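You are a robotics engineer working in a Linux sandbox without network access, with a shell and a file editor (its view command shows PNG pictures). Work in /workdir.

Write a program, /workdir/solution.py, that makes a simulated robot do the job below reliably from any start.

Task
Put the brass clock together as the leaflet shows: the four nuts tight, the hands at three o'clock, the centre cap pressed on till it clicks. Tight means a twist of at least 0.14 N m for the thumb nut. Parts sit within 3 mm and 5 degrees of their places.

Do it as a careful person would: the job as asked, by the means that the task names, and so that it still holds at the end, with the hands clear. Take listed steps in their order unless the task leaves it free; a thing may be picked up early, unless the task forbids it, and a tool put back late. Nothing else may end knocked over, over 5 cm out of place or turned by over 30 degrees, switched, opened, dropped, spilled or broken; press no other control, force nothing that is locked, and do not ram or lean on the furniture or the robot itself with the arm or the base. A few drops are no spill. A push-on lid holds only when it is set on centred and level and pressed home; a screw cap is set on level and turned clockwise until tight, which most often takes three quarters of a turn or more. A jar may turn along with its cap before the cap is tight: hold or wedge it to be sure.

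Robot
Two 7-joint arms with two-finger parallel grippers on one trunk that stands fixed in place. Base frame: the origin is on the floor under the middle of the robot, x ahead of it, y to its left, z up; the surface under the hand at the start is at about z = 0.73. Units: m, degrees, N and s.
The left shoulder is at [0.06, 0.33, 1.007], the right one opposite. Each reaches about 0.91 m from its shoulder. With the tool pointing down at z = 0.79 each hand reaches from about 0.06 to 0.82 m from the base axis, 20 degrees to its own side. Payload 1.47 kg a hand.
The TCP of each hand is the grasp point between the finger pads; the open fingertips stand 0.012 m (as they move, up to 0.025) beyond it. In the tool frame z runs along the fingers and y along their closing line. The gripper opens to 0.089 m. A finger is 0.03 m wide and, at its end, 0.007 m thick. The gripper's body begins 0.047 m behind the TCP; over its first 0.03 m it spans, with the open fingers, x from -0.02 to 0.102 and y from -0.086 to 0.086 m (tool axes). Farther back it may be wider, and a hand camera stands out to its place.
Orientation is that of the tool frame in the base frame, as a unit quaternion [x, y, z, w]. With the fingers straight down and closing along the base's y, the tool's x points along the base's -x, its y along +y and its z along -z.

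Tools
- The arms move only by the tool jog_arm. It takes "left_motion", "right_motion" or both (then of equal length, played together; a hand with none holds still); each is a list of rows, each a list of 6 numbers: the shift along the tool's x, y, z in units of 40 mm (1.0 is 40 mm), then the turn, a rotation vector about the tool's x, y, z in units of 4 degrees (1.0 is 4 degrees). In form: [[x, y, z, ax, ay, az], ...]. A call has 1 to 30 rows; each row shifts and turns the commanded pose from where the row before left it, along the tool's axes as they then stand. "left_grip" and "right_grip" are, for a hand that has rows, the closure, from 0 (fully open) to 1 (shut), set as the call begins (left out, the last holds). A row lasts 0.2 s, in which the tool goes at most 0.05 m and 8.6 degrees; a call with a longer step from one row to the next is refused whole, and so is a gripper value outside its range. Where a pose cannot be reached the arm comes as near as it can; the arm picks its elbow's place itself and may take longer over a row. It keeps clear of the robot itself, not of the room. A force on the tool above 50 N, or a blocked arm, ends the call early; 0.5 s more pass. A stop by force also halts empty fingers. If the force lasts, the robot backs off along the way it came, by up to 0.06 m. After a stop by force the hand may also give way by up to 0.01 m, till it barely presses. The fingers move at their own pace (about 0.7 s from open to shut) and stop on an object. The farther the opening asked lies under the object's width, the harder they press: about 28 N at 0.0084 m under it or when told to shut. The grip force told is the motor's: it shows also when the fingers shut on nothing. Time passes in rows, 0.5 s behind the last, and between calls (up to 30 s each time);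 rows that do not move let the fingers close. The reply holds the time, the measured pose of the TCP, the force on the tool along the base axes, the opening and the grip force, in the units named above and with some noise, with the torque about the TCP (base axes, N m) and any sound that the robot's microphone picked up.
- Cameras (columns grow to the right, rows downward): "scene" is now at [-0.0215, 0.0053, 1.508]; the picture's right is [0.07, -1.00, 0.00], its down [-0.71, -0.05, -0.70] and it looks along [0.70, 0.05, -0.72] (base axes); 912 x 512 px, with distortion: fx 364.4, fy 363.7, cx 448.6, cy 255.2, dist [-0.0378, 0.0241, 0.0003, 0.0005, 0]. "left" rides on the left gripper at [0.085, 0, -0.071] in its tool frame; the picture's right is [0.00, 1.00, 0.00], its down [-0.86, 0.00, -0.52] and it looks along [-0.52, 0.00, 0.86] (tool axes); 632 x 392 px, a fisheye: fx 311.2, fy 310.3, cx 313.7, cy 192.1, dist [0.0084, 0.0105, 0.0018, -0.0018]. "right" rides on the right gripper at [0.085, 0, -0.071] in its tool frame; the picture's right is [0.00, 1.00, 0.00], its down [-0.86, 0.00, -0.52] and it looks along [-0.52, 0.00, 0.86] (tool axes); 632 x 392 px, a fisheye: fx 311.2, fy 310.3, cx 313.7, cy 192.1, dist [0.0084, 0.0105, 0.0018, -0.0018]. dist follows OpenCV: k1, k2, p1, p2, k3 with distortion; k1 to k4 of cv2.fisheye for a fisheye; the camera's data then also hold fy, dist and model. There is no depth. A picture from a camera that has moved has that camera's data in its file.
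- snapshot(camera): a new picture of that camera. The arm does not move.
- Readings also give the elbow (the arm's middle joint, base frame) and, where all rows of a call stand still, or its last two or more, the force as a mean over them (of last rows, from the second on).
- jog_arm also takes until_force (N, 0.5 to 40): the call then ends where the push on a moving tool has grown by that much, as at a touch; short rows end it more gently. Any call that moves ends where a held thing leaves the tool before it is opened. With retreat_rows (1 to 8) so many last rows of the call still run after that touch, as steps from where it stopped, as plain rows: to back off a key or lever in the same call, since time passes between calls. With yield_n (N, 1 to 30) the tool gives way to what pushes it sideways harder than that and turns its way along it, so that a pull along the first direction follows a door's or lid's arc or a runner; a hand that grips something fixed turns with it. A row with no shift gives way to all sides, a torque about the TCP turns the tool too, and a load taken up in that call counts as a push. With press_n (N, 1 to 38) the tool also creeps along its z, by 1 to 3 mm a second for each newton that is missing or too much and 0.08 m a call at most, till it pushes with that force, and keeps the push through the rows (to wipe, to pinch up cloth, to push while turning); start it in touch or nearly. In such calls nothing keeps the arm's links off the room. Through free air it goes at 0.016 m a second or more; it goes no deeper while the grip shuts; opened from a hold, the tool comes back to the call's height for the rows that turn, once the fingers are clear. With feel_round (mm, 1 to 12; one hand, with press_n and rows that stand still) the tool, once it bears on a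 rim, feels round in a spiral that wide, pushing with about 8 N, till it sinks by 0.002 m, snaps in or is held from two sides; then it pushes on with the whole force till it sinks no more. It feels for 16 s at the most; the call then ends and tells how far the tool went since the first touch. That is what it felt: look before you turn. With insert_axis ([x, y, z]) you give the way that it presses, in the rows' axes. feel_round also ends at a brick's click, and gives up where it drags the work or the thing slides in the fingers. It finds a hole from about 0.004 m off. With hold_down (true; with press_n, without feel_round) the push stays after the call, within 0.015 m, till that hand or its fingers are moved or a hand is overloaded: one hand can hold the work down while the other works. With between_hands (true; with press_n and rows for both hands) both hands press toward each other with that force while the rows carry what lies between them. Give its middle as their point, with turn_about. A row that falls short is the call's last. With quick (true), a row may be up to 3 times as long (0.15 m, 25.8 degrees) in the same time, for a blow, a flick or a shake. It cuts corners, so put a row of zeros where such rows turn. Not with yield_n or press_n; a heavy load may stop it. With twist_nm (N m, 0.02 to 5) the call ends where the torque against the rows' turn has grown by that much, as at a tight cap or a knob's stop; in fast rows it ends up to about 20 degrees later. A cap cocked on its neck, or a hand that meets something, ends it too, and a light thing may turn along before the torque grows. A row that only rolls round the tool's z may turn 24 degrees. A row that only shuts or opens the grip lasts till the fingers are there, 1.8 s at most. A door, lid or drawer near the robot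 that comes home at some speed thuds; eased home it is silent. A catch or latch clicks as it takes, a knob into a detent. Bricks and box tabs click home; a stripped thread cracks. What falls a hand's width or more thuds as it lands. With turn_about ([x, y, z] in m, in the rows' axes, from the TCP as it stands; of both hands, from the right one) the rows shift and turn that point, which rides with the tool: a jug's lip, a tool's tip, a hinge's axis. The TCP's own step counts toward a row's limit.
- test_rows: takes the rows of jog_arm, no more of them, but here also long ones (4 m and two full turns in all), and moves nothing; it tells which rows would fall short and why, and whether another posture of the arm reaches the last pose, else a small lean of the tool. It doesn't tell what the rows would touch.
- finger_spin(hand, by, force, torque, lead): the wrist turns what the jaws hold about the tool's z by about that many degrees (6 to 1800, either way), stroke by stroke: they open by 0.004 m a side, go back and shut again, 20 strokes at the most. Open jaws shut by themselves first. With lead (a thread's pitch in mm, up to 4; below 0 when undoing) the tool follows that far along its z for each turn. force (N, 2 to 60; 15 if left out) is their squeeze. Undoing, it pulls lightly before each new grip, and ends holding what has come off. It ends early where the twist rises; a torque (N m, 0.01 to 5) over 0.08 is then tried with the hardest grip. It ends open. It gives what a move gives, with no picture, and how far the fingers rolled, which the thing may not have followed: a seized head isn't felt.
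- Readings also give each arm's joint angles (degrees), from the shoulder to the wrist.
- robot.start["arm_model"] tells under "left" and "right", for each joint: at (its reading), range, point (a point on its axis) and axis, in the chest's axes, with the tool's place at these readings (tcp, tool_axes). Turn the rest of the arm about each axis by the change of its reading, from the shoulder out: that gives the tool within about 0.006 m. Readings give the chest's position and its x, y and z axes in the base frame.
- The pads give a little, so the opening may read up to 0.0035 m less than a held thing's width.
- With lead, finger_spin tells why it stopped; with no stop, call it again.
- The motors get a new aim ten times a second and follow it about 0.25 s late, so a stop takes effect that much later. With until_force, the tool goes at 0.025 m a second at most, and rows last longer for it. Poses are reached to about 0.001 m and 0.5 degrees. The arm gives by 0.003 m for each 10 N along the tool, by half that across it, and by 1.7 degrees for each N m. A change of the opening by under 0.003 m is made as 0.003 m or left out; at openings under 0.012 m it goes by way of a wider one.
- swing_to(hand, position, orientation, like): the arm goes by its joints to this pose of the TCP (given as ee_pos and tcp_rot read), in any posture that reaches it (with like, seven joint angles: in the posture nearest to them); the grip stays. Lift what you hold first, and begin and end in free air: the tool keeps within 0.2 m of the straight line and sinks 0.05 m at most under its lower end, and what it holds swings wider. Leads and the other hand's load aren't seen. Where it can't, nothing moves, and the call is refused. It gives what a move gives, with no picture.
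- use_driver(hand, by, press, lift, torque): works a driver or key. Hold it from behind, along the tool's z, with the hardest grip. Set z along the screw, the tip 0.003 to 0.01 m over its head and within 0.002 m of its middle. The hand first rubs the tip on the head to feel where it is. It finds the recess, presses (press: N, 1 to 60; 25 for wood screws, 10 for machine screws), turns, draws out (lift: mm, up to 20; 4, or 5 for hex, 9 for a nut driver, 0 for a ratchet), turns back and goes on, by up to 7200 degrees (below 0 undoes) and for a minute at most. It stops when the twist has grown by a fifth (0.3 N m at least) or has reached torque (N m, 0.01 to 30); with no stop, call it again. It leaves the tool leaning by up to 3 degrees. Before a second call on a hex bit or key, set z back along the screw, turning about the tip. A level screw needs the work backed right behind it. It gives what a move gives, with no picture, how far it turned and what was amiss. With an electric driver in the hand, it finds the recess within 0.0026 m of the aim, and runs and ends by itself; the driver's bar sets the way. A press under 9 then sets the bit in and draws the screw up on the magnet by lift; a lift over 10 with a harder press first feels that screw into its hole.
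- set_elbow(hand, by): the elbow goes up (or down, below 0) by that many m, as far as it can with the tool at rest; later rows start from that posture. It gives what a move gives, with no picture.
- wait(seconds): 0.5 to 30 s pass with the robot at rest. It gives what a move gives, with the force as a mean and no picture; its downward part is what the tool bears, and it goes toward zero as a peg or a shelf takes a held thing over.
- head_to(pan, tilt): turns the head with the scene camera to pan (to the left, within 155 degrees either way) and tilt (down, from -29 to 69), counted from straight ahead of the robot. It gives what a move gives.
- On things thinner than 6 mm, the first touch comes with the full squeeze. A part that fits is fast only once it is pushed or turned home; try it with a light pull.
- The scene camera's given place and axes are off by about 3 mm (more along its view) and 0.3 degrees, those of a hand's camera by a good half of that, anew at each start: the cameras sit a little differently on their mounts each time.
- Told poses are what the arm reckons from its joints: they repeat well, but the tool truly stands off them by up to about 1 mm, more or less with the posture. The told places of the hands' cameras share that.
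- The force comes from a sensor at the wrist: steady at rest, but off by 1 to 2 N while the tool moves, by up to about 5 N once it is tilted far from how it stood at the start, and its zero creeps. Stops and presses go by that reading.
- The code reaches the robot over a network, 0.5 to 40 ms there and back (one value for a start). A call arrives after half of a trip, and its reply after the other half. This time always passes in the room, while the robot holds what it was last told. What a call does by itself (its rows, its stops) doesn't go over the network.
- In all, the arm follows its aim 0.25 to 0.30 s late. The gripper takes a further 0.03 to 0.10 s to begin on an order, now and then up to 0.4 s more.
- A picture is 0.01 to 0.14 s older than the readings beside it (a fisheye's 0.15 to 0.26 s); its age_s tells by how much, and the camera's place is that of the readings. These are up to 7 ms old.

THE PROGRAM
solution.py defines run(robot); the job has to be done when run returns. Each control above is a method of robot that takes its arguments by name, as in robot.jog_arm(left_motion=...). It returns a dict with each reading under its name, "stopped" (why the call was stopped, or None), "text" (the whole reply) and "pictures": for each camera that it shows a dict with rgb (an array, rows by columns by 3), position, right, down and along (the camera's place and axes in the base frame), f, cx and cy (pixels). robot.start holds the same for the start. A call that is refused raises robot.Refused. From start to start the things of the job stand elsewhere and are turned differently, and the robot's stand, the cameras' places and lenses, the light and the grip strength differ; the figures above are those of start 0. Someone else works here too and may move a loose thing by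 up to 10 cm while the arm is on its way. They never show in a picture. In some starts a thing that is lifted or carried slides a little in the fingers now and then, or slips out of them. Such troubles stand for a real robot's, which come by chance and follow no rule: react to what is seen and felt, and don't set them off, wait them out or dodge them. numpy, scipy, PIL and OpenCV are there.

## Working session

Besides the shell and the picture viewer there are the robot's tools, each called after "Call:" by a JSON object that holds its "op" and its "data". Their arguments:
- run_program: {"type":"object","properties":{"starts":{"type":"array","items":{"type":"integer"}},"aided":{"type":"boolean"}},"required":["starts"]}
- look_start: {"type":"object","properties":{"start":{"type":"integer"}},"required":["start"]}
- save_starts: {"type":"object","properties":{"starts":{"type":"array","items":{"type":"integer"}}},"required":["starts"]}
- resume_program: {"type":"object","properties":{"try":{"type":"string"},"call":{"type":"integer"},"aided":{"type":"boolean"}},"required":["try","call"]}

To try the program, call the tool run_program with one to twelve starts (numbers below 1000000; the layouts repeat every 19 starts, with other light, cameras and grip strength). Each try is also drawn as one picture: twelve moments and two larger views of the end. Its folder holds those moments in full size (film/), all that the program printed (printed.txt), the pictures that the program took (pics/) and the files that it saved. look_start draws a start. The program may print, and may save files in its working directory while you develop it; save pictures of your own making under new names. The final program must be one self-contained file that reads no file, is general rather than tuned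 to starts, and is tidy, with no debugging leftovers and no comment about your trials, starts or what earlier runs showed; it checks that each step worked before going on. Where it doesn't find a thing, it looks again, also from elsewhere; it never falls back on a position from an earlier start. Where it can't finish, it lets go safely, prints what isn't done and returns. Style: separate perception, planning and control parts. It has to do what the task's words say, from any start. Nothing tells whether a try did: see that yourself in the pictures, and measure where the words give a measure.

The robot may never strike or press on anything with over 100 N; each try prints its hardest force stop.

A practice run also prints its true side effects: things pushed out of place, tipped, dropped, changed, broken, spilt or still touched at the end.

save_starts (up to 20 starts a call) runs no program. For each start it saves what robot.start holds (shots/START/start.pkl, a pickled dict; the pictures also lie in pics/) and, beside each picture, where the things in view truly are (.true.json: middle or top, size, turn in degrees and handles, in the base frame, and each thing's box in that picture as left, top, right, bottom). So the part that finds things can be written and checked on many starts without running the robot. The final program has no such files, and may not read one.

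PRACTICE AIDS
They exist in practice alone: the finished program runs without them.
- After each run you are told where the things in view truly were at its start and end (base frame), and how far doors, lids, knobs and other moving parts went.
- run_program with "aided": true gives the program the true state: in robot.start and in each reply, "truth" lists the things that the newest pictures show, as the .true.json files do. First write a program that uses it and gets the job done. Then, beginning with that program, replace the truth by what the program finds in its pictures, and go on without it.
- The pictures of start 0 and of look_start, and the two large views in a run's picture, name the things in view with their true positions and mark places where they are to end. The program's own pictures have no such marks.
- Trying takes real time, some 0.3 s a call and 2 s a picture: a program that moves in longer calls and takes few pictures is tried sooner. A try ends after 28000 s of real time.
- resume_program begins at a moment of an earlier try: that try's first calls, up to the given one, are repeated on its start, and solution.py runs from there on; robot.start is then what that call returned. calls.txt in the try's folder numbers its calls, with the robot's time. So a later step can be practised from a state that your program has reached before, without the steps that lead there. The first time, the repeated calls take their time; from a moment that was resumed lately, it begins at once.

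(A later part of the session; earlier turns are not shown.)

View /tmp/a.png

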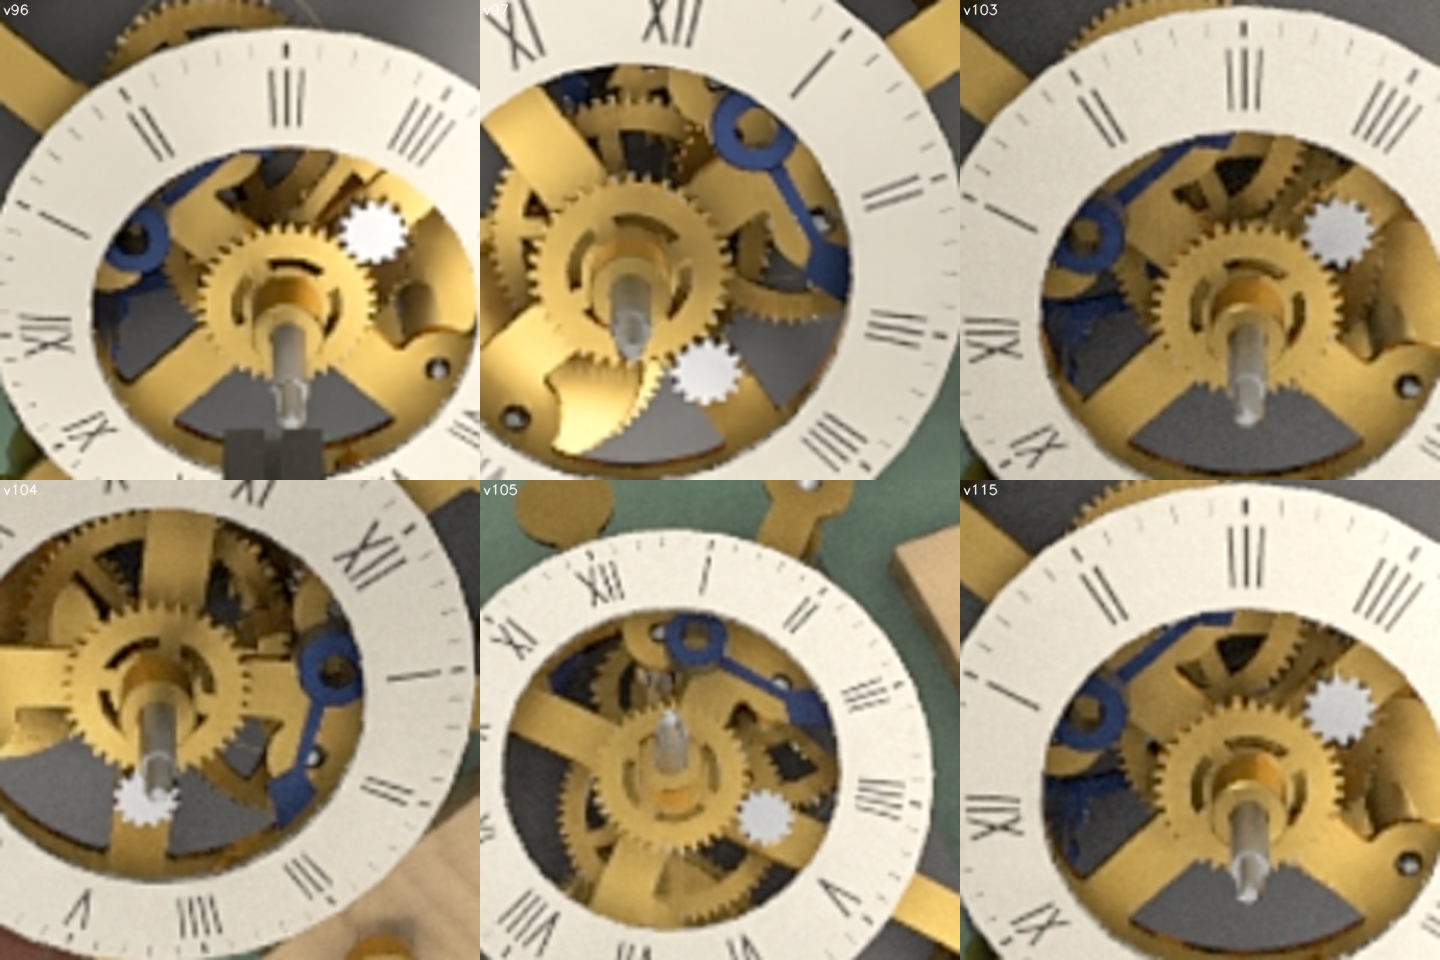

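```bash
cd /workdir && ls dev dev/src && wc -l dev/src/*.py && grep -n "def level_at" -A28 dev/src/*.py && grep -n "def depth_of" -A20 dev/src/*.py && grep -n "def landing_places" -A40 dev/src/*.py
```

```text
dev:
base.py
build.py
cal19.pkl
cal9.pkl
cal9b.pkl
devaid.py
drops.pkl
e1.py
e2.py
e3.py
e4.py
e5.py
e6.py
ed.py
final_030.py
final_035.py
final_039pre.py
final_041.py
fp9.pkl
geo.py
kin.py
leaf.py
lib.py
lint.py
meas.py
mk.sh
src
src_016
src_019
src_020
src_021
src_022
src_023
src_025
src_028
src_029
src_030
src_031
src_032
src_035
src_041
src_045
v.py
x1.py
x2.py
x3.py
x4.py
x_305.py
x_drop.py
x_drop2.py
x_drop3.py
x_drop4.py
x_drop5.py
x_flip.py

dev/src:
a_geometry.py
b_shapes.py
c_kit.py
d_perception.py
e_planning.py
f_control.py
g_job.py
   145 dev/src/a_geometry.py
   199 dev/src/b_shapes.py
   314 dev/src/c_kit.py
   502 dev/src/d_perception.py
   436 dev/src/e_planning.py
   305 dev/src/f_control.py
   675 dev/src/g_job.py
  2576 total
dev/src/c_kit.py:246:    def level_at(self, points, inset=0.0):
dev/src/c_kit.py-247-        """The height of the table under the points, or of the highest top that they lie `inset` within."""
dev/src/c_kit.py-248-        return np.max([np.where(top.shape.solids[0].figure(apply(inverse(top.pose), points)) < -inset, level, TABLE_Z)
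dev/src/c_kit.py-249-                       for top, level in self.tops()], axis=0)
dev/src/c_kit.py-250-
dev/src/c_kit.py-251-    def depth_of(self, shape, pose):
dev/src/c_kit.py-252-        """How far a shape at that pose would reach into the level under it."""
dev/src/c_kit.py-253-        cloud = apply(pose, shape.cloud)
dev/src/c_kit.py-254-        return float(np.max(self.level_at(cloud, 3.0) - cloud[:, 2]))
dev/src/c_kit.py-255-
dev/src/c_kit.py-256-    def fitted(self, but=()):
dev/src/c_kit.py-257-        """(shape, pose) of the parts on the clock."""
dev/src/c_kit.py-258-        return [(part.shape, part.pose) for part in self.riders(self.clock) if part not in but]
dev/src/c_kit.py-259-
dev/src/c_kit.py-260-    def surroundings(self, thing):
dev/src/c_kit.py-261-        """(shape, pose) of the things that may hide a piece of this one."""
dev/src/c_kit.py-262-        return self.near(thing.pose[:3, 3], thing.shape.radius + 40, but=[thing, thing.carrier, self.stand])
dev/src/c_kit.py-263-
dev/src/c_kit.py-264-    def near(self, point, radius, but=()):
dev/src/c_kit.py-265-        """(shape, pose) of the things that come within the radius of the point, seen from above."""
dev/src/c_kit.py-266-        return [(thing.shape, thing.pose) for thing in self.things
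dev/src/c_kit.py-267-                if thing not in but and norm(thing.pose[:2, 3] - point[:2]) < radius + thing.shape.radius]
dev/src/c_kit.py-268-
dev/src/c_kit.py-269-
dev/src/c_kit.py-270-# -----------------------------------------------------------------------------
dev/src/c_kit.py-271-# The gripper, in the tool's frame
dev/src/c_kit.py-272-# -----------------------------------------------------------------------------
dev/src/c_kit.py-273-
dev/src/c_kit.py-274-FULL_OPENING = 88.9
dev/src/c_kit.py:251:    def depth_of(self, shape, pose):
dev/src/c_kit.py-252-        """How far a shape at that pose would reach into the level under it."""
dev/src/c_kit.py-253-        cloud = apply(pose, shape.cloud)
dev/src/c_kit.py-254-        return float(np.max(self.level_at(cloud, 3.0) - cloud[:, 2]))
dev/src/c_kit.py-255-
dev/src/c_kit.py-256-    def fitted(self, but=()):
dev/src/c_kit.py-257-        """(shape, pose) of the parts on the clock."""
dev/src/c_kit.py-258-        return [(part.shape, part.pose) for part in self.riders(self.clock) if part not in but]
dev/src/c_kit.py-259-
dev/src/c_kit.py-260-    def surroundings(self, thing):
dev/src/c_kit.py-261-        """(shape, pose) of the things that may hide a piece of this one."""
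dev/src/c_kit.py-262-        return self.near(thing.pose[:3, 3], thing.shape.radius + 40, but=[thing, thing.carrier, self.stand])
dev/src/c_kit.py-263-
dev/src/c_kit.py-264-    def near(self, point, radius, but=()):
dev/src/c_kit.py-265-        """(shape, pose) of the things that come within the radius of the point, seen from above."""
dev/src/c_kit.py-266-        return [(thing.shape, thing.pose) for thing in self.things
dev/src/c_kit.py-267-                if thing not in but and norm(thing.pose[:2, 3] - point[:2]) < radius + thing.shape.radius]
dev/src/c_kit.py-268-
dev/src/c_kit.py-269-
dev/src/c_kit.py-270-# -----------------------------------------------------------------------------
dev/src/c_kit.py-271-# The gripper, in the tool's frame
dev/src/d_perception.py:493:def landing_places(bench, part, level):
dev/src/d_perception.py-494-    """A test for the points on that level where a part may have come down."""
dev/src/d_perception.py-495-    others = [other for other in bench.parts if other is not part]
dev/src/d_perception.py-496-    if level > bench.clock.pose[2, 3] + 1:
dev/src/d_perception.py-497-        others.append(bench.clock)
dev/src/d_perception.py-498-    points = np.concatenate([other.cloud for other in others])
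dev/src/d_perception.py-499-    free = free_places(bench.table, part, [points[points[:, 2] > level + 2, :2]])
dev/src/d_perception.py-500-    return lambda points: free(points) & (bench.level_at(points) == level)
dev/src/d_perception.py-501-
dev/src/d_perception.py-502-
```

```bash
cd /workdir && cat dev/src/g_job.py
```

```text
# =============================================================================
# The job: finding things, handling them, and the leaflet's steps
# =============================================================================

# The least share of a thing's edges that must be borne out for it to count as seen:
GLIMPSED = 0.3                    # from afar, or half hidden
FOUND = 0.45                      # among other parts
CLEAR = 0.55                      # by itself, from close over it
PLAIN = 0.75                      # a flat part that may lie anyhow

NUT_TORQUE = 0.2                  # N m
TRIES = 14


class Lookout:
    """Finds the things and keeps the bench's picture of them true."""
    SURVEY_SPOTS = (("left", (560, 80, 970)), ("left", (550, 300, 970)), ("right", (560, -250, 970)))

    def __init__(self, rig):
        self.rig, self.bench, self.overviews = rig, rig.bench, 0

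    def overview(self):
        """Pictures that together show the whole table; from other spots each time."""
        shift = ([0, 0, 0], [-50, -40, 0], [-50, 40, 0])[self.overviews % 3]
        self.overviews += 1
        views = [self.rig.look_ahead(self.rig.arms[side], np.add(spot, shift)) for side, spot in self.SURVEY_SPOTS]
        self.bench.table = TableTop(views)
        return views

    def survey(self):
        """Looks over the whole table and finds every loose thing on it."""
        bench, views, taken = self.bench, self.overview(), []
        for thing in (*bench.trays, bench.clock, bench.front, bench.dial, bench.cap):
            level, riders = thing.pose[2, 3], bench.riders(thing)
            fit = locate(thing, riders, views, np.r_[BENCH_MIDDLE, level], BENCH_RADIUS,
                         free_places(bench.table, thing, taken))
            note("survey", thing.name, fit)  #dev
            if fit.support < GLIMPSED:
                raise Setback(f"the {thing.name} is not to be seen")
            thing.put(at_height(fit.pose, level))
            if thing is bench.front:
                bench.stand.put(thing.pose)
                riders = [bench.stand]
            taken += [footprint(found) for found in (thing, *riders)]

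    def find(self, thing):
        """Looks for a thing that is not where it was: twice near there, and after that all over the table."""
        bench, tray = self.bench, thing.carrier
        thing.misses.append(thing.pose)
        last_seen = thing.misses[0][:3, 3]
        views = self.overview()
        views.append(self.rig.look_ahead(self.rig.arms[best_placed(last_seen)],
                                         [np.clip(last_seen[0] - 130, 440, 640), last_seen[1], 910]))
        if tray in bench.trays:
            fit = self.seek(tray, views, tray.pose[:3, 3], 130)
            if fit.support > CLEAR and gap(fit.pose, tray.pose) > 6:
                return tray.put(fit.pose)
        middle, span = (last_seen[:2], 130) if len(thing.misses) < 3 else (BENCH_MIDDLE, BENCH_RADIUS)
        surfaces = [(None, TABLE_Z + thing.base)]
        if thing in bench.parts and thing is not bench.front:
            surfaces += [(tray, tray.pose[2, 3]) for tray in bench.trays]
        fits = [(self.seek(thing, views, np.r_[middle, level], span, tray), tray) for tray, level in surfaces]
        fit, tray = max(fits, key=lambda entry: entry[0].support)
        note("find", thing.name, *[f for f, _ in fits], "was", thing.pose)  #dev
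        doubtful = thing.fallen or fit.support < CLEAR or len(thing.misses) > 1
        if doubtful and thing in bench.parts and self.find_fallen(thing, fit):
            return
        if fit.support > (CLEAR if thing in bench.parts else GLIMPSED):
            thing.put(fit.pose, tray)
            thing.fallen = False

    def find_fallen(self, part, standing):
        """Looks for a part that may have fallen over; `standing` is its best fit if not.  Tells whether it was seen."""
        tries = len(part.misses)
        if standing.support > CLEAR and tries % 2:
            fit, _ = self.examine(part, standing.pose[:3, 3], 150, standing.pose)
        else:
            fit, _ = self.examine(part, part.misses[0][:3, 3] + (tries > 2) * 150 * heading(70 * tries), 150)
        if fit.support < GLIMPSED:
            return False
        fit, views = self.examine(part, part.shape.middle(fit.pose), 25, fit.pose)
        elsewhere = max(PLAIN if part.flat and tries < 4 else CLEAR, standing.support - 0.1)
        if fit.support < (CLEAR if gap(fit.pose, standing.pose) < 25 else elsewhere):
            return False
        pose = right_way_round(part, fit.pose, views, self.bench.near(fit.pose[:3, 3], 125, but=[part]))
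        level = self.bench.level_at(part.shape.middle(pose))
        height = level if abs(pose[2, 3] - level) < 5 else pose[2, 3]
        part.fallen = part is self.bench.front or tilt_of(pose) > (4 if part.shape is DIAL else 11 if part.flat else 8)
        pose = shifted(pose, np.clip(self.bench.depth_of(part.shape, pose) - 1.5, 0, 3) * UP)
        part.put(pose if part.fallen else upright(*pose[:2, 3], height, yaw_of(pose)))
        note("  found", part.name, part.pose)  #dev
        return True

    def examine(self, part, point, span, *guesses):
        """The likeliest fit, at any tilt, of a part within the span of the point, and the three views it rests on."""
        bench, arm = self.bench, self.rig.arms[best_placed(point)]
        ahead, point = bearing(point - SHOULDERS[arm.side]), np.r_[point[:2], max(point[2], TABLE_Z + 20)]
        views = [self.rig.look_at(arm, tool_axes(ahead + yaw, lean), point, FULL_OPENING, off_fingers).shadeless()
                 for yaw, lean, off_fingers in ((-70, 0, 25), (70, 0, 25), (0, 35, 18))]
        others = bench.near(point, span + 100, but=[part, bench.stand])
        fits = [refine_fallen(part, guess, views, others) for guess in guesses + (part.pose,) * part.fallen]
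        if part is bench.front:
            fit = max(fits + locate_leaning_plate(part, views, point, span, others), key=lambda fit: fit.support)
        else:
            fits += [fit for level in sorted({TABLE_Z, *(level for _, level in bench.tops())})
                     for fit in locate_fallen(part, views, np.r_[point[:2], level], span,
                                              landing_places(bench, part, level), others)]
            fit = likeliest_fallen(bench, part, fits, views, others) if fits else Fit(part.pose, 0.0, 0)
        note("  examined", part.name, fit, "middle", part.shape.middle(fit.pose), "heading %.0f" % bearing(fit.pose[:3, 2]))  #dev
        return fit, views

    def seek(self, thing, views, centre, span, tray=None):
        """The likeliest place for the thing on a tray, or on the table, that no other thing takes up."""
        bench, riders = self.bench, self.bench.riders(thing)
        own = [thing, tray, *riders] + [bench.stand] * (thing is bench.front)
        taken = [footprint(other) for other in bench.things if other not in own and not isinstance(other.carrier, Arm)]
        taken += [pose[None, :2, 3] for pose in thing.misses[1:]]
        fit = locate(thing, riders, views, centre, span, free_places(bench.table, thing, taken, tray))
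        return replace(fit, pose=at_height(fit.pose, centre[2]))

    def calibrate(self, side):
        """Finds how the camera sits on the hand, by rolling it over the back plate."""
        arm, clock, views = self.rig.arms[side], self.bench.clock, []
        for lean in (0, 6, 12, 18, 24, 30):
            axes = tool_axes(bearing(clock.pose[:3, 3] - SHOULDERS[side]), lean)
            tool = frame(axes, clock.pose[:3, 3] + axes[:, 2] * (SAFE_Z + 30 - clock.pose[2, 3]) / axes[2, 2])
            if spare_reach(side, tool) > 5:
                break
        self.rig.travel(arm, tool, FULL_OPENING)
        for roll in (120, -240, 120):
            arm.roll(roll)
            views.append(arm.look())
        for view in views:
            view.tool = view.told @ inverse(arm.mount)
        fix, fits = calibrate(views, clock)
        note("calibrated", side, fix[:3, 3], turn_vector(fix), *fits)  #dev
        if min(fit.support for fit in fits) < FOUND:
            raise Missing(clock)
        arm.fix, arm.calibrated = fix, True
        clock.put(fits[-1].pose)

    def find_clock(self, views):
        """Measures the clock's pose in the views, the newest last."""
        bench, clock = self.bench, self.bench.clock
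        marks = [part for part in (bench.front, bench.dial) if part.seated]
        others = bench.fitted(but=marks)
        whole = replace(clock,
                        shape=Shape(Placed(BACK_PLATE, np.eye(4)), *(Placed(part.shape, part.place) for part in marks)))
        fit = sight(whole, views[-1], 12, others)
        if len(views) > 1 and gap(fit.pose, clock.pose) < 2:
            fit = refine(whole.shape, at_height(fit.pose, clock.pose[2, 3]), views, level_freedom(clock, 0.4), others,
                         reaches=(1.5,))
            fit = refine(whole.shape, fit.pose, views[-1:], [1, 1, 0, 0, 0, 1], others, reaches=(1.5,))
        note("  clock", fit, (fit.pose - clock.pose)[:3, 3])  #dev
        if fit.support < FOUND:
            raise Missing(clock)
        clock.put(upright(*fit.pose[:2, 3], TABLE_Z + BACK_HEIGHT, yaw_of(fit.pose)))
        clock.misses.clear()

    def views_of(self, part, yaws=(0, 45, -45)):
        """Views of a part on the clock, from one side after another; the clock's pose is renewed with each."""
        for yaw in yaws:
            if yaw is None:
                view = self.rig.look(self.rig.arm_over(part))
            else:
                arm = self.rig.arm_over(part) or self.rig.arms[best_placed(part.pose[:3, 3])]
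                view = self.rig.look_at(arm, tool_axes(yaw), part.pose[:3, 3], FULL_OPENING)
            self.find_clock([view])
            yield view

    def check_seat(self, part, leeway=None):
        """Makes sure that the part is down on its seat.  One that has caught higher up is to be taken again."""
        least = GLIMPSED if part in (*self.bench.hands, self.bench.cap) else CLEAR
        for view in self.views_of(part, [None] * bool(self.rig.arm_over(part)) + [0, 45, -45]):
            fit = sight_on_seat(part, view, self.bench.fitted(but=[part]))
            note("  seated", fit.support, fit.count, inverse(part.pose) @ fit.pose)  #dev
            if fit.support > least and abs(fit.pose[2, 3] - part.pose[2, 3]) < (leeway or part.leeway):
                return
        if fit.support > CLEAR and part not in self.bench.nuts:
            part.put(fit.pose)
            raise Setback(f"the {part.name} has caught over its seat")
        raise Missing(part)

    def measure_turns(self, parts, yaws):
        """Measures how far the parts are turned on their pins."""
        for view in self.views_of(parts[0], yaws):
            fits = [sight_turn(part, view, self.bench.fitted(but=[part])) for part in parts]
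            for part, fit in zip(parts, fits):  #dev
                note("  turn", part.name, fit.support, fit.count, inverse(self.bench.seat_of(part)) @ fit.pose)  #dev
            if min(fit.support for fit in fits) > FOUND:
                for part, fit in zip(parts, fits):
                    part.place = upright(*part.seat[:3, 3], yaw_of(inverse(self.bench.clock.pose) @ fit.pose))
                return
        raise Setback(f"the {parts[0].name} is not to be seen")

    def follow_in_jaws(self, part, view):
        """Follows a held part that has slid."""
        arm = part.carrier
        part.put(arm.pose @ inverse(view.tool) @ sight_in_jaws(part, view).pose, arm)


class Handler:
    """Takes things, carries them and sets them down."""

    def __init__(self, rig, lookout):
        self.rig, self.bench, self.lookout = rig, rig.bench, lookout

    def take(self, part, plan):
        """Picks the part up as planned."""
        if plan is None:
            raise Missing(part) if part.misses else Setback(f"no arm can carry the {part.name}")
        arm, others, tool = self.rig.arms[plan.side], self.bench.surroundings(part), part.pose @ plan.grasp
        resting, axes = part.pose[2, 3], tool_axes(bearing(tool[:3, 0]), np.clip(lean_of(tool), 0, 40))
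        overhead = self.rig.look_at(arm, axes, part.shape.middle(part.pose), plan.opening + 20,
                                    17 + part.shape.radius / 8)
        fit = sight(part, overhead, 12, others)
        note("take", part.name, plan.side, "yaw %.0f lean %.0f" % (bearing(tool[:3, 0]), lean_of(tool)), fit, (fit.pose - part.pose)[:3, 3])  #dev
        if fit.support < (FOUND if part.fallen else CLEAR):
            raise Missing(part)
        turned = part.keyed and norm(turn_vector(inverse(part.pose) @ fit.pose)) > 20
        part.put(at_height(fit.pose, resting), part.carrier)
        part.misses.clear()
        if turned:
            raise Setback(f"the {part.name} has been turned")
        tool = part.pose @ plan.grasp
        self.rig.reach_down(arm, tool, plan.opening, part.cloud[:, 2].max(), part if part.fallen else None)
        arm.set_jaws(0)
        gripped = arm.look()
        fit = sight(part, gripped, 6, others)
        if not part.fallen:
            fit = refine(part.shape, at_height(fit.pose, (fit.pose[2, 3] + resting) / 2), [gripped],
                         [1, 1, 0, 0, 0, part.keyed], others, reaches=(1.5,))
        note("  gripped", "w %.1f" % arm.opening, "off", apply(inverse(tool), arm.pose[:3, 3]), "F", arm.force, fit, "moved", (fit.pose - part.pose)[:3, 3])  #dev
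        part.origin, part.girth, part.clarity = (part.carrier, part.place), plan.width, fit.support
        if not part.is_held_by(arm.opening) or (fit.support < GLIMPSED and not (part.fallen and part.flat)):
            raise Missing(part)
        arm.aim = arm.pose
        part.put(fit.pose, arm)
        note("  in hand", apply(part.place, [0, 0, part.grip.height]), "plan", apply(inverse(plan.grasp), [0, 0, part.grip.height]))  #dev

    def let_go(self, arm, part, pose, carrier):
        part.put(pose, carrier)
        arm.set_jaws(part.release_opening)
        if part.fallen and part.flat:
            arm.move(arm.aim @ upright(0, 0, -45), pace=5.0)
        arm.move(shifted(arm.aim, (part.grip.depth + part.shape.top - part.grip.height + 8) * UP), pace=8.0)
        self.rig.rise(arm)

    def set_on_table(self, part, goal):
        arm, tool = part.carrier, goal @ inverse(part.place)
        arm.move(shifted(tool, min(12.0, arm.aim[2, 3] - tool[2, 3]) * UP), pace=15.0)
        arm.feel_down(np.arange(arm.aim[2, 3] - 1, tool[2, 3] - 8, -1.0))
        note("  set down", (arm.pose - tool)[:3, 3], arm.force, "lean %.0f" % lean_of(tool), goal)  #dev
        self.let_go(arm, part, goal, None)

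    def carry_to_table(self, part, goal):
        note("park", goal)  #dev
        self.rig.carry(part.carrier, goal @ inverse(part.place))
        self.set_on_table(part, goal)

    def move_off(self, part, avoid, sides=tuple(SHOULDERS)):
        """Takes a standing part by its usual grip to a bare spot.  Tells whether there was a way to do so."""
< truncated lines 263-364 >
...icmethod
    def check_hold(part):
        if not part.is_held_by(part.carrier.opening):
            raise Setback(f"the {part.name} has slipped out")

    def line_up(self, part, views):
        """The tool's pose with the held part on its seat, as the views show the two."""
        self.check_hold(part)
        self.lookout.follow_in_jaws(part, views[-1])
        views[-1].load = self.rig.load_of(part.carrier)
        self.lookout.find_clock(views)
        return tool_for(part, self.bench.seat_of(part))

    def height_left(self, part):
        return part.pose[2, 3] - self.bench.seat_of(part)[2, 3]

    def sink(self, part, force):
        """Lowers the held part till it is pushed back with that force.  Gives its height over the seat."""
        arm = part.carrier
        floor = arm.pose[2, 3] - self.height_left(part)
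        arm.feel_down(descent(arm.aim[2, 3], floor - 2 - force / 2, [floor + gate for gate in (0, *part.gates)]), force)
        note("  sink", force, (part.pose - self.bench.seat_of(part))[:3, 3], "F", arm.force)  #dev
        self.check_hold(part)
        return self.height_left(part)

    def lower_on(self, part):
        """Lowers the held part to its seat: lightly, then firmly, and where it has caught, feeling round."""
        slack = min(min(part.gates) - 1.5, 5.0)
        for radius in (2.5, 2.5, 4.0, None):
            if self.sink(part, 3.0) < min(slack, 1.5) or self.sink(part, 8.0) < slack:
                return
            self.lookout.follow_in_jaws(part, self.rig.look(part.carrier))
            if self.height_left(part) < slack:
                return
            if radius:
                part.carrier.feel_round(radius)
                slack = max(slack, 1.5)
                note("  FEEL", (part.pose - self.bench.seat_of(part))[:3, 3], part.carrier.force)  #dev
        raise Setback(f"the {part.name} does not go on")

    def start_thread(self, nut):
        """Turns the held nut back on its stud, then forward under a light push, till the thread has taken."""
        arm = nut.carrier
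        for number in range(4):
            if self.sink(nut, 3.0) > THREAD_LENGTH + 1 and self.sink(nut, 8.0) > THREAD_LENGTH + 1 and number:
                arm.feel_round(2.5)
            arm.roll(-155 - arm.wound)
            start = arm.aim  #dev
            jammed = arm.roll(310, twist_nm=0.1, press_n=4)
            fast = not jammed and arm.held_fast()
            note("  thread", jammed, fast, (arm.pose - start)[:3, 3], arm.force, arm.wound)  #dev
            if fast:
                return
            arm.roll(-155 - arm.wound)
            arm.move(shifted(arm.aim, 2 * UP))
            arm.roll(-arm.wound)
        raise Setback(f"the thread of {nut.name} does not take")

    def run_down(self, arm, height, opening):
        """Spins the nut between the jaws home.  Tells whether it bore the torque, with the fingers off the plate."""
        for _ in range(6):
            stopped = arm.spin_home(1080, NUT_TORQUE, THREAD_PITCH)
            note("  spin", arm.pose[2, 3] - height, arm.force, arm.wound, arm.opening, arm.reply["text"].split("\n")[-3:])  #dev
            if arm.pose[2, 3] < height - 3:
                arm.set_jaws(opening)
                arm.move(at_height(arm.aim, height + 1))
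            elif "torque" in stopped:
                return True
        return False

    def stand_over(self, part, tools, opening):
        """Chooses among tool poses in the part's frame, and looks there.  Gives the arm and the pose."""
        stance = plan_stance([part.pose @ tool for tool in tools], opening,
                             self.bench.near(part.pose[:3, 3], 130, but=[part]))
        if stance is None:
            raise Setback(f"no arm reaches the {part.name}")
        arm, tool = self.rig.arms[stance[0]], inverse(part.pose) @ stance[1]
        self.lookout.find_clock([self.rig.look_at(arm, stance[1][:3, :3], part.pose[:3, 3], opening + 20)])
        return arm, part.pose @ tool

    def feel_for(self, part, rise=0.0):
        """Makes sure by touch that a part is on its pin.  Gives the arm, its jaws open round the part."""
        grip, part.girth = part.grip, part.grip.width
        leans = (0,) if part in self.bench.nuts else grip.leans
        grasps = [grasp_pose(grip, spot, lean) for lean in leans for spot in grip.spots]
        arm, tool = self.stand_over(part, grasps, part.release_opening)
        self.rig.reach_down(arm, shifted(tool, rise * UP), part.release_opening, part.cloud[:, 2].max() + 8, part)
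        arm.set_jaws(0)
        note("  felt for", part.name, arm.opening)  #dev
        if not part.is_held_by(arm.opening):
            raise Missing(part)
        arm.set_jaws(part.release_opening)
        return arm

    def lead(self, part):
        """Turns a part on its pin to where it should point: the anchor by its tube, a hand loosely by its blade."""
        handle, loose = part.handle, part in self.bench.hands
        arm, tool = self.stand_over(part, [grasp_pose(handle, spot, lean) for spot in handle.spots
                                           for lean in handle.leans], 20)
        self.rig.reach_down(arm, tool, 20, part.pose[2, 3] + (2 if loose else part.shape.top))
        arm.set_jaws(handle.width + 1.2 if loose else 0)
        swing = yaw_of(inverse(part.place) @ part.seat)
        swing += 0.8 * np.sign(swing) * loose
        arm.follow([nudged(arm.aim, [0, 0, 0, 0, 0, share * swing], part.pose)
                    for share in np.linspace(0, 1, int(abs(swing) / 2) + 3)], until_force=4.0)
        note("  led", swing, arm.opening, arm.force, arm.reply["stopped"])  #dev
        arm.set_jaws(handle.width + 8)
        part.place = part.seat
        self.rig.rise(arm)

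    def free_hands(self):
        """After a setback: lifts both hands clear.  Gives a part that has slipped out and must be sought, if any."""
        sought = None
        for arm in self.rig.arms.values():
            arm.rest()
            arm.trust_reading()
            part = self.rig.held_by(arm)
            if part is not None and not part.is_held_by(arm.opening):
                note("LOST", part.name, part.pose)  #dev
                sought = None if self.guess_fall(part) else part
                arm.look()  #dev
            elif part is self.bench.clock:
                self.set_on_table(part, upright(*part.pose[:2, 3], TABLE_Z + part.base, yaw_of(part.pose)))
            if self.rig.held_by(arm) is None and arm.aim[2, 3] < SAFE_Z + 20:
                arm.set_jaws(min(arm.opening + JAW_ROOM, FULL_OPENING))
            self.rig.rise(arm, pace=6.0)
        return sought

    def guess_fall(self, part):
        """Reckons where a part that slipped out has come down.  Tells whether that is likely on a peg or its pin."""
        lost, unguided = part.pose, part.shape in (FRONT_PLATE, DIAL) and self.height_left(part) > 12
        part.carrier, part.place = part.origin
        if part.seat is not None and gap(lost, self.bench.seat_of(part)) < 4 and not unguided:
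            part.carrier, part.place = self.bench.clock, part.seat
            return True
        if gap(lost, part.pose) > 8:
            part.put(upright(*lost[:2, 3], TABLE_Z + part.base, yaw_of(lost)))
        elif lost[2, 3] < part.pose[2, 3] + 45 and not part.flat and not part.fallen:
            return True
        part.fallen = part in self.bench.parts
        return False


class Clockmaker:
    """The leaflet's steps.  Each checks its outcome, and may be begun anew after a setback."""

    def __init__(self, robot):
        self.robot, self.bench = robot, Bench()
        self.rig = Rig(robot, self.bench)
        self.lookout = Lookout(self.rig)
        self.handler = Handler(self.rig, self.lookout)
        self.clicks_before_cap = 0

    def bring_clock_near(self):
        """Moves the back plate to where both arms reach all of it; first the cap, if that lies in the way."""
        bench, clock = self.bench, self.bench.clock
        way = plan_work_spot(bench)
        note("way", *way)  #dev
        if not way:
            return
        poses = [pose for a, b in zip([clock.pose] + way, way) for pose in between(a, b)]
        if isinstance(bench.cap.carrier, Arm) or clock_clearance(poses, footprint(bench.cap)) < 22:
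            swept = np.concatenate([apply(pose, BACK_PLATE.cloud)[::5, :2] for pose in poses])
            (self.handler.stand_up if bench.cap.fallen else self.handler.put_aside)(bench.cap, swept)
        self.handler.take(clock, plan_transfer(bench, clock, way[-1]))
        for pose in [clock.pose] + way:
            clock.carrier.move(shifted(pose, 4 * UP) @ inverse(clock.place), pace=10.0)
        self.handler.set_on_table(clock, way[-1])

    def put_on(self, part):
        """Puts the part on; before it, any that had to come off again to get at it."""
        bench, handler = self.bench, self.handler
        handler.make_ready(part)
        for earlier in bench.parts[:bench.parts.index(part)]:
            if not earlier.seated:
                self.put_on(earlier)
        if part.carrier is bench.clock:
            self.lookout.check_seat(part)
            arm = handler.feel_for(part)
        else:
            handler.bring_to_pin(part)
            handler.lower_on(part)
            arm = part.carrier
        handler.let_go(arm, part, bench.seat_of(part), bench.clock)
        self.lookout.check_seat(part)
        part.seated = True

    def screw_on(self, nut):
        handler, clock, opening = self.handler, self.bench.clock, nut.grip.width + JAW_ROOM
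        height = (self.bench.seat_of(nut) @ grasp_pose(nut.grip, nut.grip.spots[0], 0))[2, 3]
        if nut.carrier is clock:
            self.lookout.check_seat(nut, THREAD_LENGTH + 4)
            arm = handler.feel_for(nut, THREAD_LENGTH / 2)
        else:
            handler.make_ready(nut)
            handler.bring_to_pin(nut)
            handler.start_thread(nut)
            arm = nut.carrier
            nut.put(self.bench.seat_of(nut), clock)
            arm.set_jaws(opening)
            arm.move(at_height(arm.aim, height + THREAD_LENGTH - 1.5))
        tight = handler.run_down(arm, height, opening)
        arm.set_jaws(opening)
        arm.roll(-arm.wound)
        handler.let_go(arm, nut, nut.pose, clock)
        if not tight:
            raise Setback(f"{nut.name} has not come tight")
        self.lookout.check_seat(nut)
        nut.seated = True

    def point(self, parts, yaws):
        """Looks at parts that turn on their pins, and leads one that is off till all point as they should."""
        for allowance in np.linspace(1.7, 3.1, 8):
            self.lookout.measure_turns(parts, yaws)
            astray = [part for part in parts if abs(yaw_of(inverse(part.seat) @ part.place)) > allowance]
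            if not astray:
                return
            self.handler.lead(astray[0])
        raise Setback(f"the {astray[0].name} does not stay as it is set")

    def press_cap_on(self):
        """Sets the cap on, and presses on its top with the shut fingertips, harder each time, till it clicks."""
        cap = self.bench.cap
        if cap.carrier is not self.bench.clock:
            self.clicks_before_cap = self.rig.clicks()
        self.put_on(cap)
        tools = [frame(tool_axes(yaw), (CAP.top + fingertip(0)) * UP) for yaw in range(-180, 180, 15)]
        arm, tool = self.handler.stand_over(cap, tools, 0)
        arm.move(at_height(tool, arm.aim[2, 3]), 0)
        arm.home_in(shifted(tool, 8 * UP), 5.0)
        touched = arm.feel_down(np.arange(tool[2, 3] + 7, tool[2, 3] - 8, -1.0))
        note("  cap top", touched, (arm.pose - tool)[:3, 3])  #dev
        for force in (15, 25, 32, 38):
            if touched and not self.cap_has_clicked():
                arm.push(force)
        arm.move(shifted(arm.aim, 20 * UP), pace=8.0)
        if not self.cap_has_clicked():
            raise Setback("the cap has not clicked")

    def cap_has_clicked(self):
        return self.rig.clicks() > self.clicks_before_cap

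    def set_hands(self):
        self.point(self.bench.hands, (-45, 0, 45))

    def check_face(self):
        """Sets right what pressing the cap may have shifted, and makes sure that the cap has stayed fast."""
        if not self.cap_has_clicked():
            self.press_cap_on()
        self.set_hands()
        if not self.cap_has_clicked():
            raise Setback("the cap has come loose")

    def clear_away(self):
        """Sets down whatever is still held and takes both hands away from the clock."""
        self.handler.free_hands()
        self.handler.empty_hands()
        for arm in self.rig.arms.values():
            self.rig.withdraw(arm)

    def steps(self):
        bench = self.bench

        def fitting(*parts):
            return [(f"put on the {part.name}", partial(self.put_on, part)) for part in parts]

        return [("get the arms ready", self.rig.get_ready),
                ("find the parts", self.lookout.survey),
                ("calibrate the left camera", partial(self.lookout.calibrate, "left")),
                ("bring the back plate near", self.bring_clock_near),
                ("calibrate the right camera", partial(self.lookout.calibrate, "right")),
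                *fitting(*bench.wheels, *bench.pillars),
                ("set the anchor straight", partial(self.point, [bench.anchor], (0, 45, -45))),
                *fitting(bench.front),
                *((f"screw on {nut.name}", partial(self.screw_on, nut)) for nut in bench.nuts),
                *fitting(bench.dial, bench.hour_wheel, *bench.hands),
                ("set the hands to three o'clock", self.set_hands),
                ("press the cap on", self.press_cap_on),
                ("check the hands and the cap", self.check_face)]

    def attempt(self, step):
        """Does the step, mending what goes wrong.  Tells whether it was done."""
        trouble = None
        for _ in range(TRIES):
            try:
                if trouble is not None:
                    sought = self.handler.free_hands() or getattr(trouble, "thing", None)
                    if sought is not None:
                        self.lookout.find(sought)
                step()
                return True
            except (Setback, self.robot.Refused) as error:
                trouble = error
                print("Setback:", error)
                note("SETBACK", error)  #dev
        return False


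def run(robot):
    robot = DevRobot(robot)  #dev
    maker = Clockmaker(robot)
    dev_restore(maker)  #dev
    undone = maker.steps()
    undone = dev_steps(maker, undone)  #dev
    try:
        while undone and maker.attempt(undone[0][1]):
            undone.pop(0)
    finally:
        cleared = maker.attempt(maker.clear_away)
        names = [name for name, _ in undone] + ["take the hands away"] * (not cleared)
        print("Not done: " + "; ".join(names) if names else "The clock is together.")
        note("END", names[:1])  #dev
```

```bash
cd /workdir && sed -n 215,268p dev/src/c_kit.py && sed -n 395,502p dev/src/d_perception.py && cat /tmp/z.py
```

```text
                           base=STAND_HEIGHT)
        self.nuts = [Thing(f"nut {i + 1}", NUT, self.fittings_tray, upright(*NUT_SLOTS[i], 0), False, Grip(22, 8.3, 4),
                           upright(*stud, 49), (THREAD_LENGTH + 2, THREAD_LENGTH)) for i, stud in enumerate(STUDS)]
        rim = tuple((*43.2 * heading(at)[:2], at + side) for at in range(0, 360, 15) for side in (-90, 90))
        self.dial = loose("dial", DIAL, keyed=True,
                          grip=Grip(21.4, 16.7, 4.5, rim, (0, 6, 12, 24, 30, 36), (0, 2.5, 5.2)),
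                          seat=upright(0, 0, 44.5), gates=(4.5,))
        self.hour_wheel = Thing("hour wheel", HOUR_WHEEL, self.wheel_tray, upright(*WHEEL_SLOTS[5], 0), False,
                                Grip(12, 11.5, 4.8), upright(0, 0, 49), on_centre(49))
        self.hands = [hand("hour hand", HOUR_HAND, HAND_SLOTS[0], 65, -90, 9.7),
                      hand("minute hand", MINUTE_HAND, HAND_SLOTS[1], 73, 0, 2.1)]
        self.cap = loose("cap", CAP, grip=Grip(14, 6.5, 4), seat=upright(0, 0, 81), gates=on_centre(81)[:1])
        self.parts = [*self.wheels, *self.pillars, self.front, *self.nuts, self.dial, self.hour_wheel,
                      *self.hands, self.cap]
        self.things = [*self.trays, self.clock, self.stand, *self.parts]
        self.table = None

    def seat_of(self, part):
        return self.clock.pose @ part.seat

    def riders(self, carrier):
        return [thing for thing in self.things if thing.carrier is carrier]

    def cloud(self, but):
        return np.concatenate([thing.cloud for thing in self.things if thing not in but])

    def tops(self):
        """(thing, height) of the flat tops that a part may come down on."""
        plates = [part for part in (self.front, self.dial) if part.carrier is self.clock and not part.misses]
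        return [(top, round(top.pose[2, 3] + top.shape.solids[0].high)) for top in (*self.trays, self.clock, *plates)]

    def level_at(self, points, inset=0.0):
        """The height of the table under the points, or of the highest top that they lie `inset` within."""
        return np.max([np.where(top.shape.solids[0].figure(apply(inverse(top.pose), points)) < -inset, level, TABLE_Z)
                       for top, level in self.tops()], axis=0)

    def depth_of(self, shape, pose):
        """How far a shape at that pose would reach into the level under it."""
        cloud = apply(pose, shape.cloud)
        return float(np.max(self.level_at(cloud, 3.0) - cloud[:, 2]))

    def fitted(self, but=()):
        """(shape, pose) of the parts on the clock."""
        return [(part.shape, part.pose) for part in self.riders(self.clock) if part not in but]

    def surroundings(self, thing):
        """(shape, pose) of the things that may hide a piece of this one."""
        return self.near(thing.pose[:3, 3], thing.shape.radius + 40, but=[thing, thing.carrier, self.stand])

    def near(self, point, radius, but=()):
        """(shape, pose) of the things that come within the radius of the point, seen from above."""
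        return [(thing.shape, thing.pose) for thing in self.things
                if thing not in but and norm(thing.pose[:2, 3] - point[:2]) < radius + thing.shape.radius]

    def merit(fit):
        off_level = max(0.0, abs(bench.depth_of(part.shape, fit.pose) - 0.5) - 1.5)
        return fit.support * min(1.0, 2 * fit.count / most) - off_level / 30 + 0.03 * (tilt_of(fit.pose) < 8)

    most = max(1, *(fit.count for fit in fits))
    leaders = [fit.pose for fit in sorted(fits, key=merit)[-3:]]
    starts = [shifted(pose, 2.5 * heading(angle)) for pose in leaders for angle in range(0, 360, 60)]
    starts += [part.shape.turned_over(pose) for pose in leaders if part.flat]
    return max(fits + [refine_fallen(part, start, views, others) for start in starts], key=merit)


def hole_contrast(pose, views):
    """How much darker the cap's underside would be in its middle than round it; None where no view shows that side."""
    points = apply(pose, np.r_[circle(0, 0, 0, 0.9)[0], circle(0, 0, 0, 4.2)[0]])
    contrasts, weights = [], []
    for view in views:
        facing = (pose[:3, 3] - view.eye) @ pose[:3, 2] / norm(pose[:3, 3] - view.eye)
        if facing > 0.2 and view.shows(points).all():
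            light = sample(view.cues[..., 0], view.project(points)[None])[0]
            contrasts.append(np.percentile(light[14:], 25) - light[:14].min())
            weights.append(facing ** 2)
    return np.average(contrasts, weights=weights) if weights else None


def right_way_round(part, pose, views, others):
    """Tells the ends of a fallen part apart where their outlines are alike, and gives its pose by that."""
    poses = [pose, part.shape.turned_over(pose)]
    if part.shape is PILLAR and tilt_of(pose) > 60:
        # It falls away from its foot.
        return min(pose, pose @ frame(turn([0, 180, 0]), PILLAR.top * UP), key=partial(gap, part.misses[0]))
    if part.shape is CAP:
        note("  holes", *[hole_contrast(pose, views) for pose in poses])  #dev
        return max(poses, key=lambda pose: hole_contrast(pose, views) or HOLE_CONTRAST)
    if part.shape is DIAL:
        view = max(views, key=lambda view: view.shows(apply(pose, DIAL.cloud)).mean())
        face_down, face_up = sorted(poses, key=lambda pose: (view.eye - pose[:3, 3]) @ pose[:3, 2])
        face_up, clearness = read_dial(view, face_up)
        note("  numerals", clearness)  #dev
        if clearness > NUMERAL_CONTRAST:
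            return face_up
        feet = [(*foot, z) for foot in DIAL_FEET for z in (0, 3, 6, 9, 12)]
        return refine_fallen(part, best_turn(view, view.cues[..., 2], face_down, feet)[0], views, others).pose
    return pose


class TableTop:
    """The table as the views show it, by its tint."""
    CELL = 4.0

    def __init__(self, views):
        ticks = np.arange(-BENCH_RADIUS, BENCH_RADIUS, self.CELL)
        points = np.stack(np.meshgrid(BENCH_MIDDLE[0] + ticks, BENCH_MIDDLE[1] + ticks, [TABLE_Z],
                                      indexing="ij"), -1)[:, :, 0]
        middle = norm((points[..., :2] - BENCH_MIDDLE) / [170, 500]) < 1
        bare = np.zeros(middle.shape, np.uint8)
        for view in views:
            seen = view.shows(points, 3.0)
            redness = sample(cv2.GaussianBlur(view.cues[..., 1], (0, 0), 1.5), view.project(points))
            green, wood = np.percentile(redness[seen & middle], [25, 85])
            bare |= seen & (redness < green + 0.28 * (wood - green))
        bare = cv2.morphologyEx(bare, cv2.MORPH_OPEN, np.ones((3, 3)))
        outline = max(cv2.findContours(bare, cv2.RETR_EXTERNAL, cv2.CHAIN_APPROX_SIMPLE)[0], key=cv2.contourArea)
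        top = cv2.fillConvexPoly(np.zeros_like(bare), cv2.convexHull(outline), 1)
        self.maps = [cv2.distanceTransform(np.pad(area, 1), cv2.DIST_L2, 5)[1:-1, 1:-1] * self.CELL
                     for area in (top, top & bare, top & ~bare)]

    def look_up(self, which, points):
        cells = np.round((points[..., :2] - BENCH_MIDDLE + BENCH_RADIUS) / self.CELL).astype(int)
        cells = np.clip(cells, 0, len(self.maps[which]) - 1)
        return self.maps[which][cells[..., 0], cells[..., 1]]

    def from_edge(self, points):
        """How far the points lie inside the table's edge."""
        return self.look_up(0, points)

    def room(self, points):
        """How far round the points the table is bare."""
        return self.look_up(1, points)

    def cover(self, points):
        """How far round the points the table is covered."""
        return self.look_up(2, points)


def free_places(table, sought, taken, tray=None):
    """A test for the points, on the table or on a tray, where the thing sought may stand clear of the points taken."""
    covered = cKDTree(np.concatenate([np.zeros((1, 2)), *taken]))

    def allowed(points):
        if tray is None:
            free = (table.from_edge(points) > 4) & (table.cover(points) >= sought.core)
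        else:
            free = tray.shape.solids[0].figure(apply(inverse(tray.pose), points)) < 0
        free[free] = covered.query(points[free][:, :2], distance_upper_bound=8)[0] > 7
        return free
    return allowed


def landing_places(bench, part, level):
    """A test for the points on that level where a part may have come down."""
    others = [other for other in bench.parts if other is not part]
    if level > bench.clock.pose[2, 3] + 1:
        others.append(bench.clock)
    points = np.concatenate([other.cloud for other in others])
    free = free_places(bench.table, part, [points[points[:, 2] > level + 2, :2]])
    return lambda points: free(points) & (bench.level_at(points) == level)


exec(open('/workdir/dev/lib.py').read())
R=(48,205); ims=[]
for i in (96,97,103,104,105,115):
    v=rv(R,i); ims.append(zoom(v,[622,22,800],80,3,label='v%d'%i))
save('/tmp/a.png',grid(ims,3))
vs=[rv(R,i).shadeless() for i in (103,104,105)]; b=bench_of(vs[0]); p=b.hands[0]; p.misses=[p.pose]
print(b.tops()[2:] and [(t.name,l) for t,l in b.tops()])
others=b.near(p.pose[:3,3],250,but=[p,b.stand])
yaw=122+90; T=upright(628-15*np.cos(np.radians(yaw)),10-15*np.sin(np.radians(yaw)),795.3,yaw)
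f=refine_fallen(p,T,vs,others,(5,3,2,1.5)); print(pstr(T),pstr(f.pose),f.support,f.count,b.depth_of(p.shape,f.pose),b.level_at(f.pose[:3,3]), apply(inverse(b.clock.pose),f.pose[:3,3]))
print(landing_places(b,p,795)(f.pose[None,:3,3]))
for level in (795,808):
    for f in sorted(locate_fallen(p,vs,np.r_[p.pose[:2,3],level],150,landing_places(b,p,level),others),key=lambda f:-f.support)[:3]: print(level,pstr(f.pose),f.support,f.count)
```

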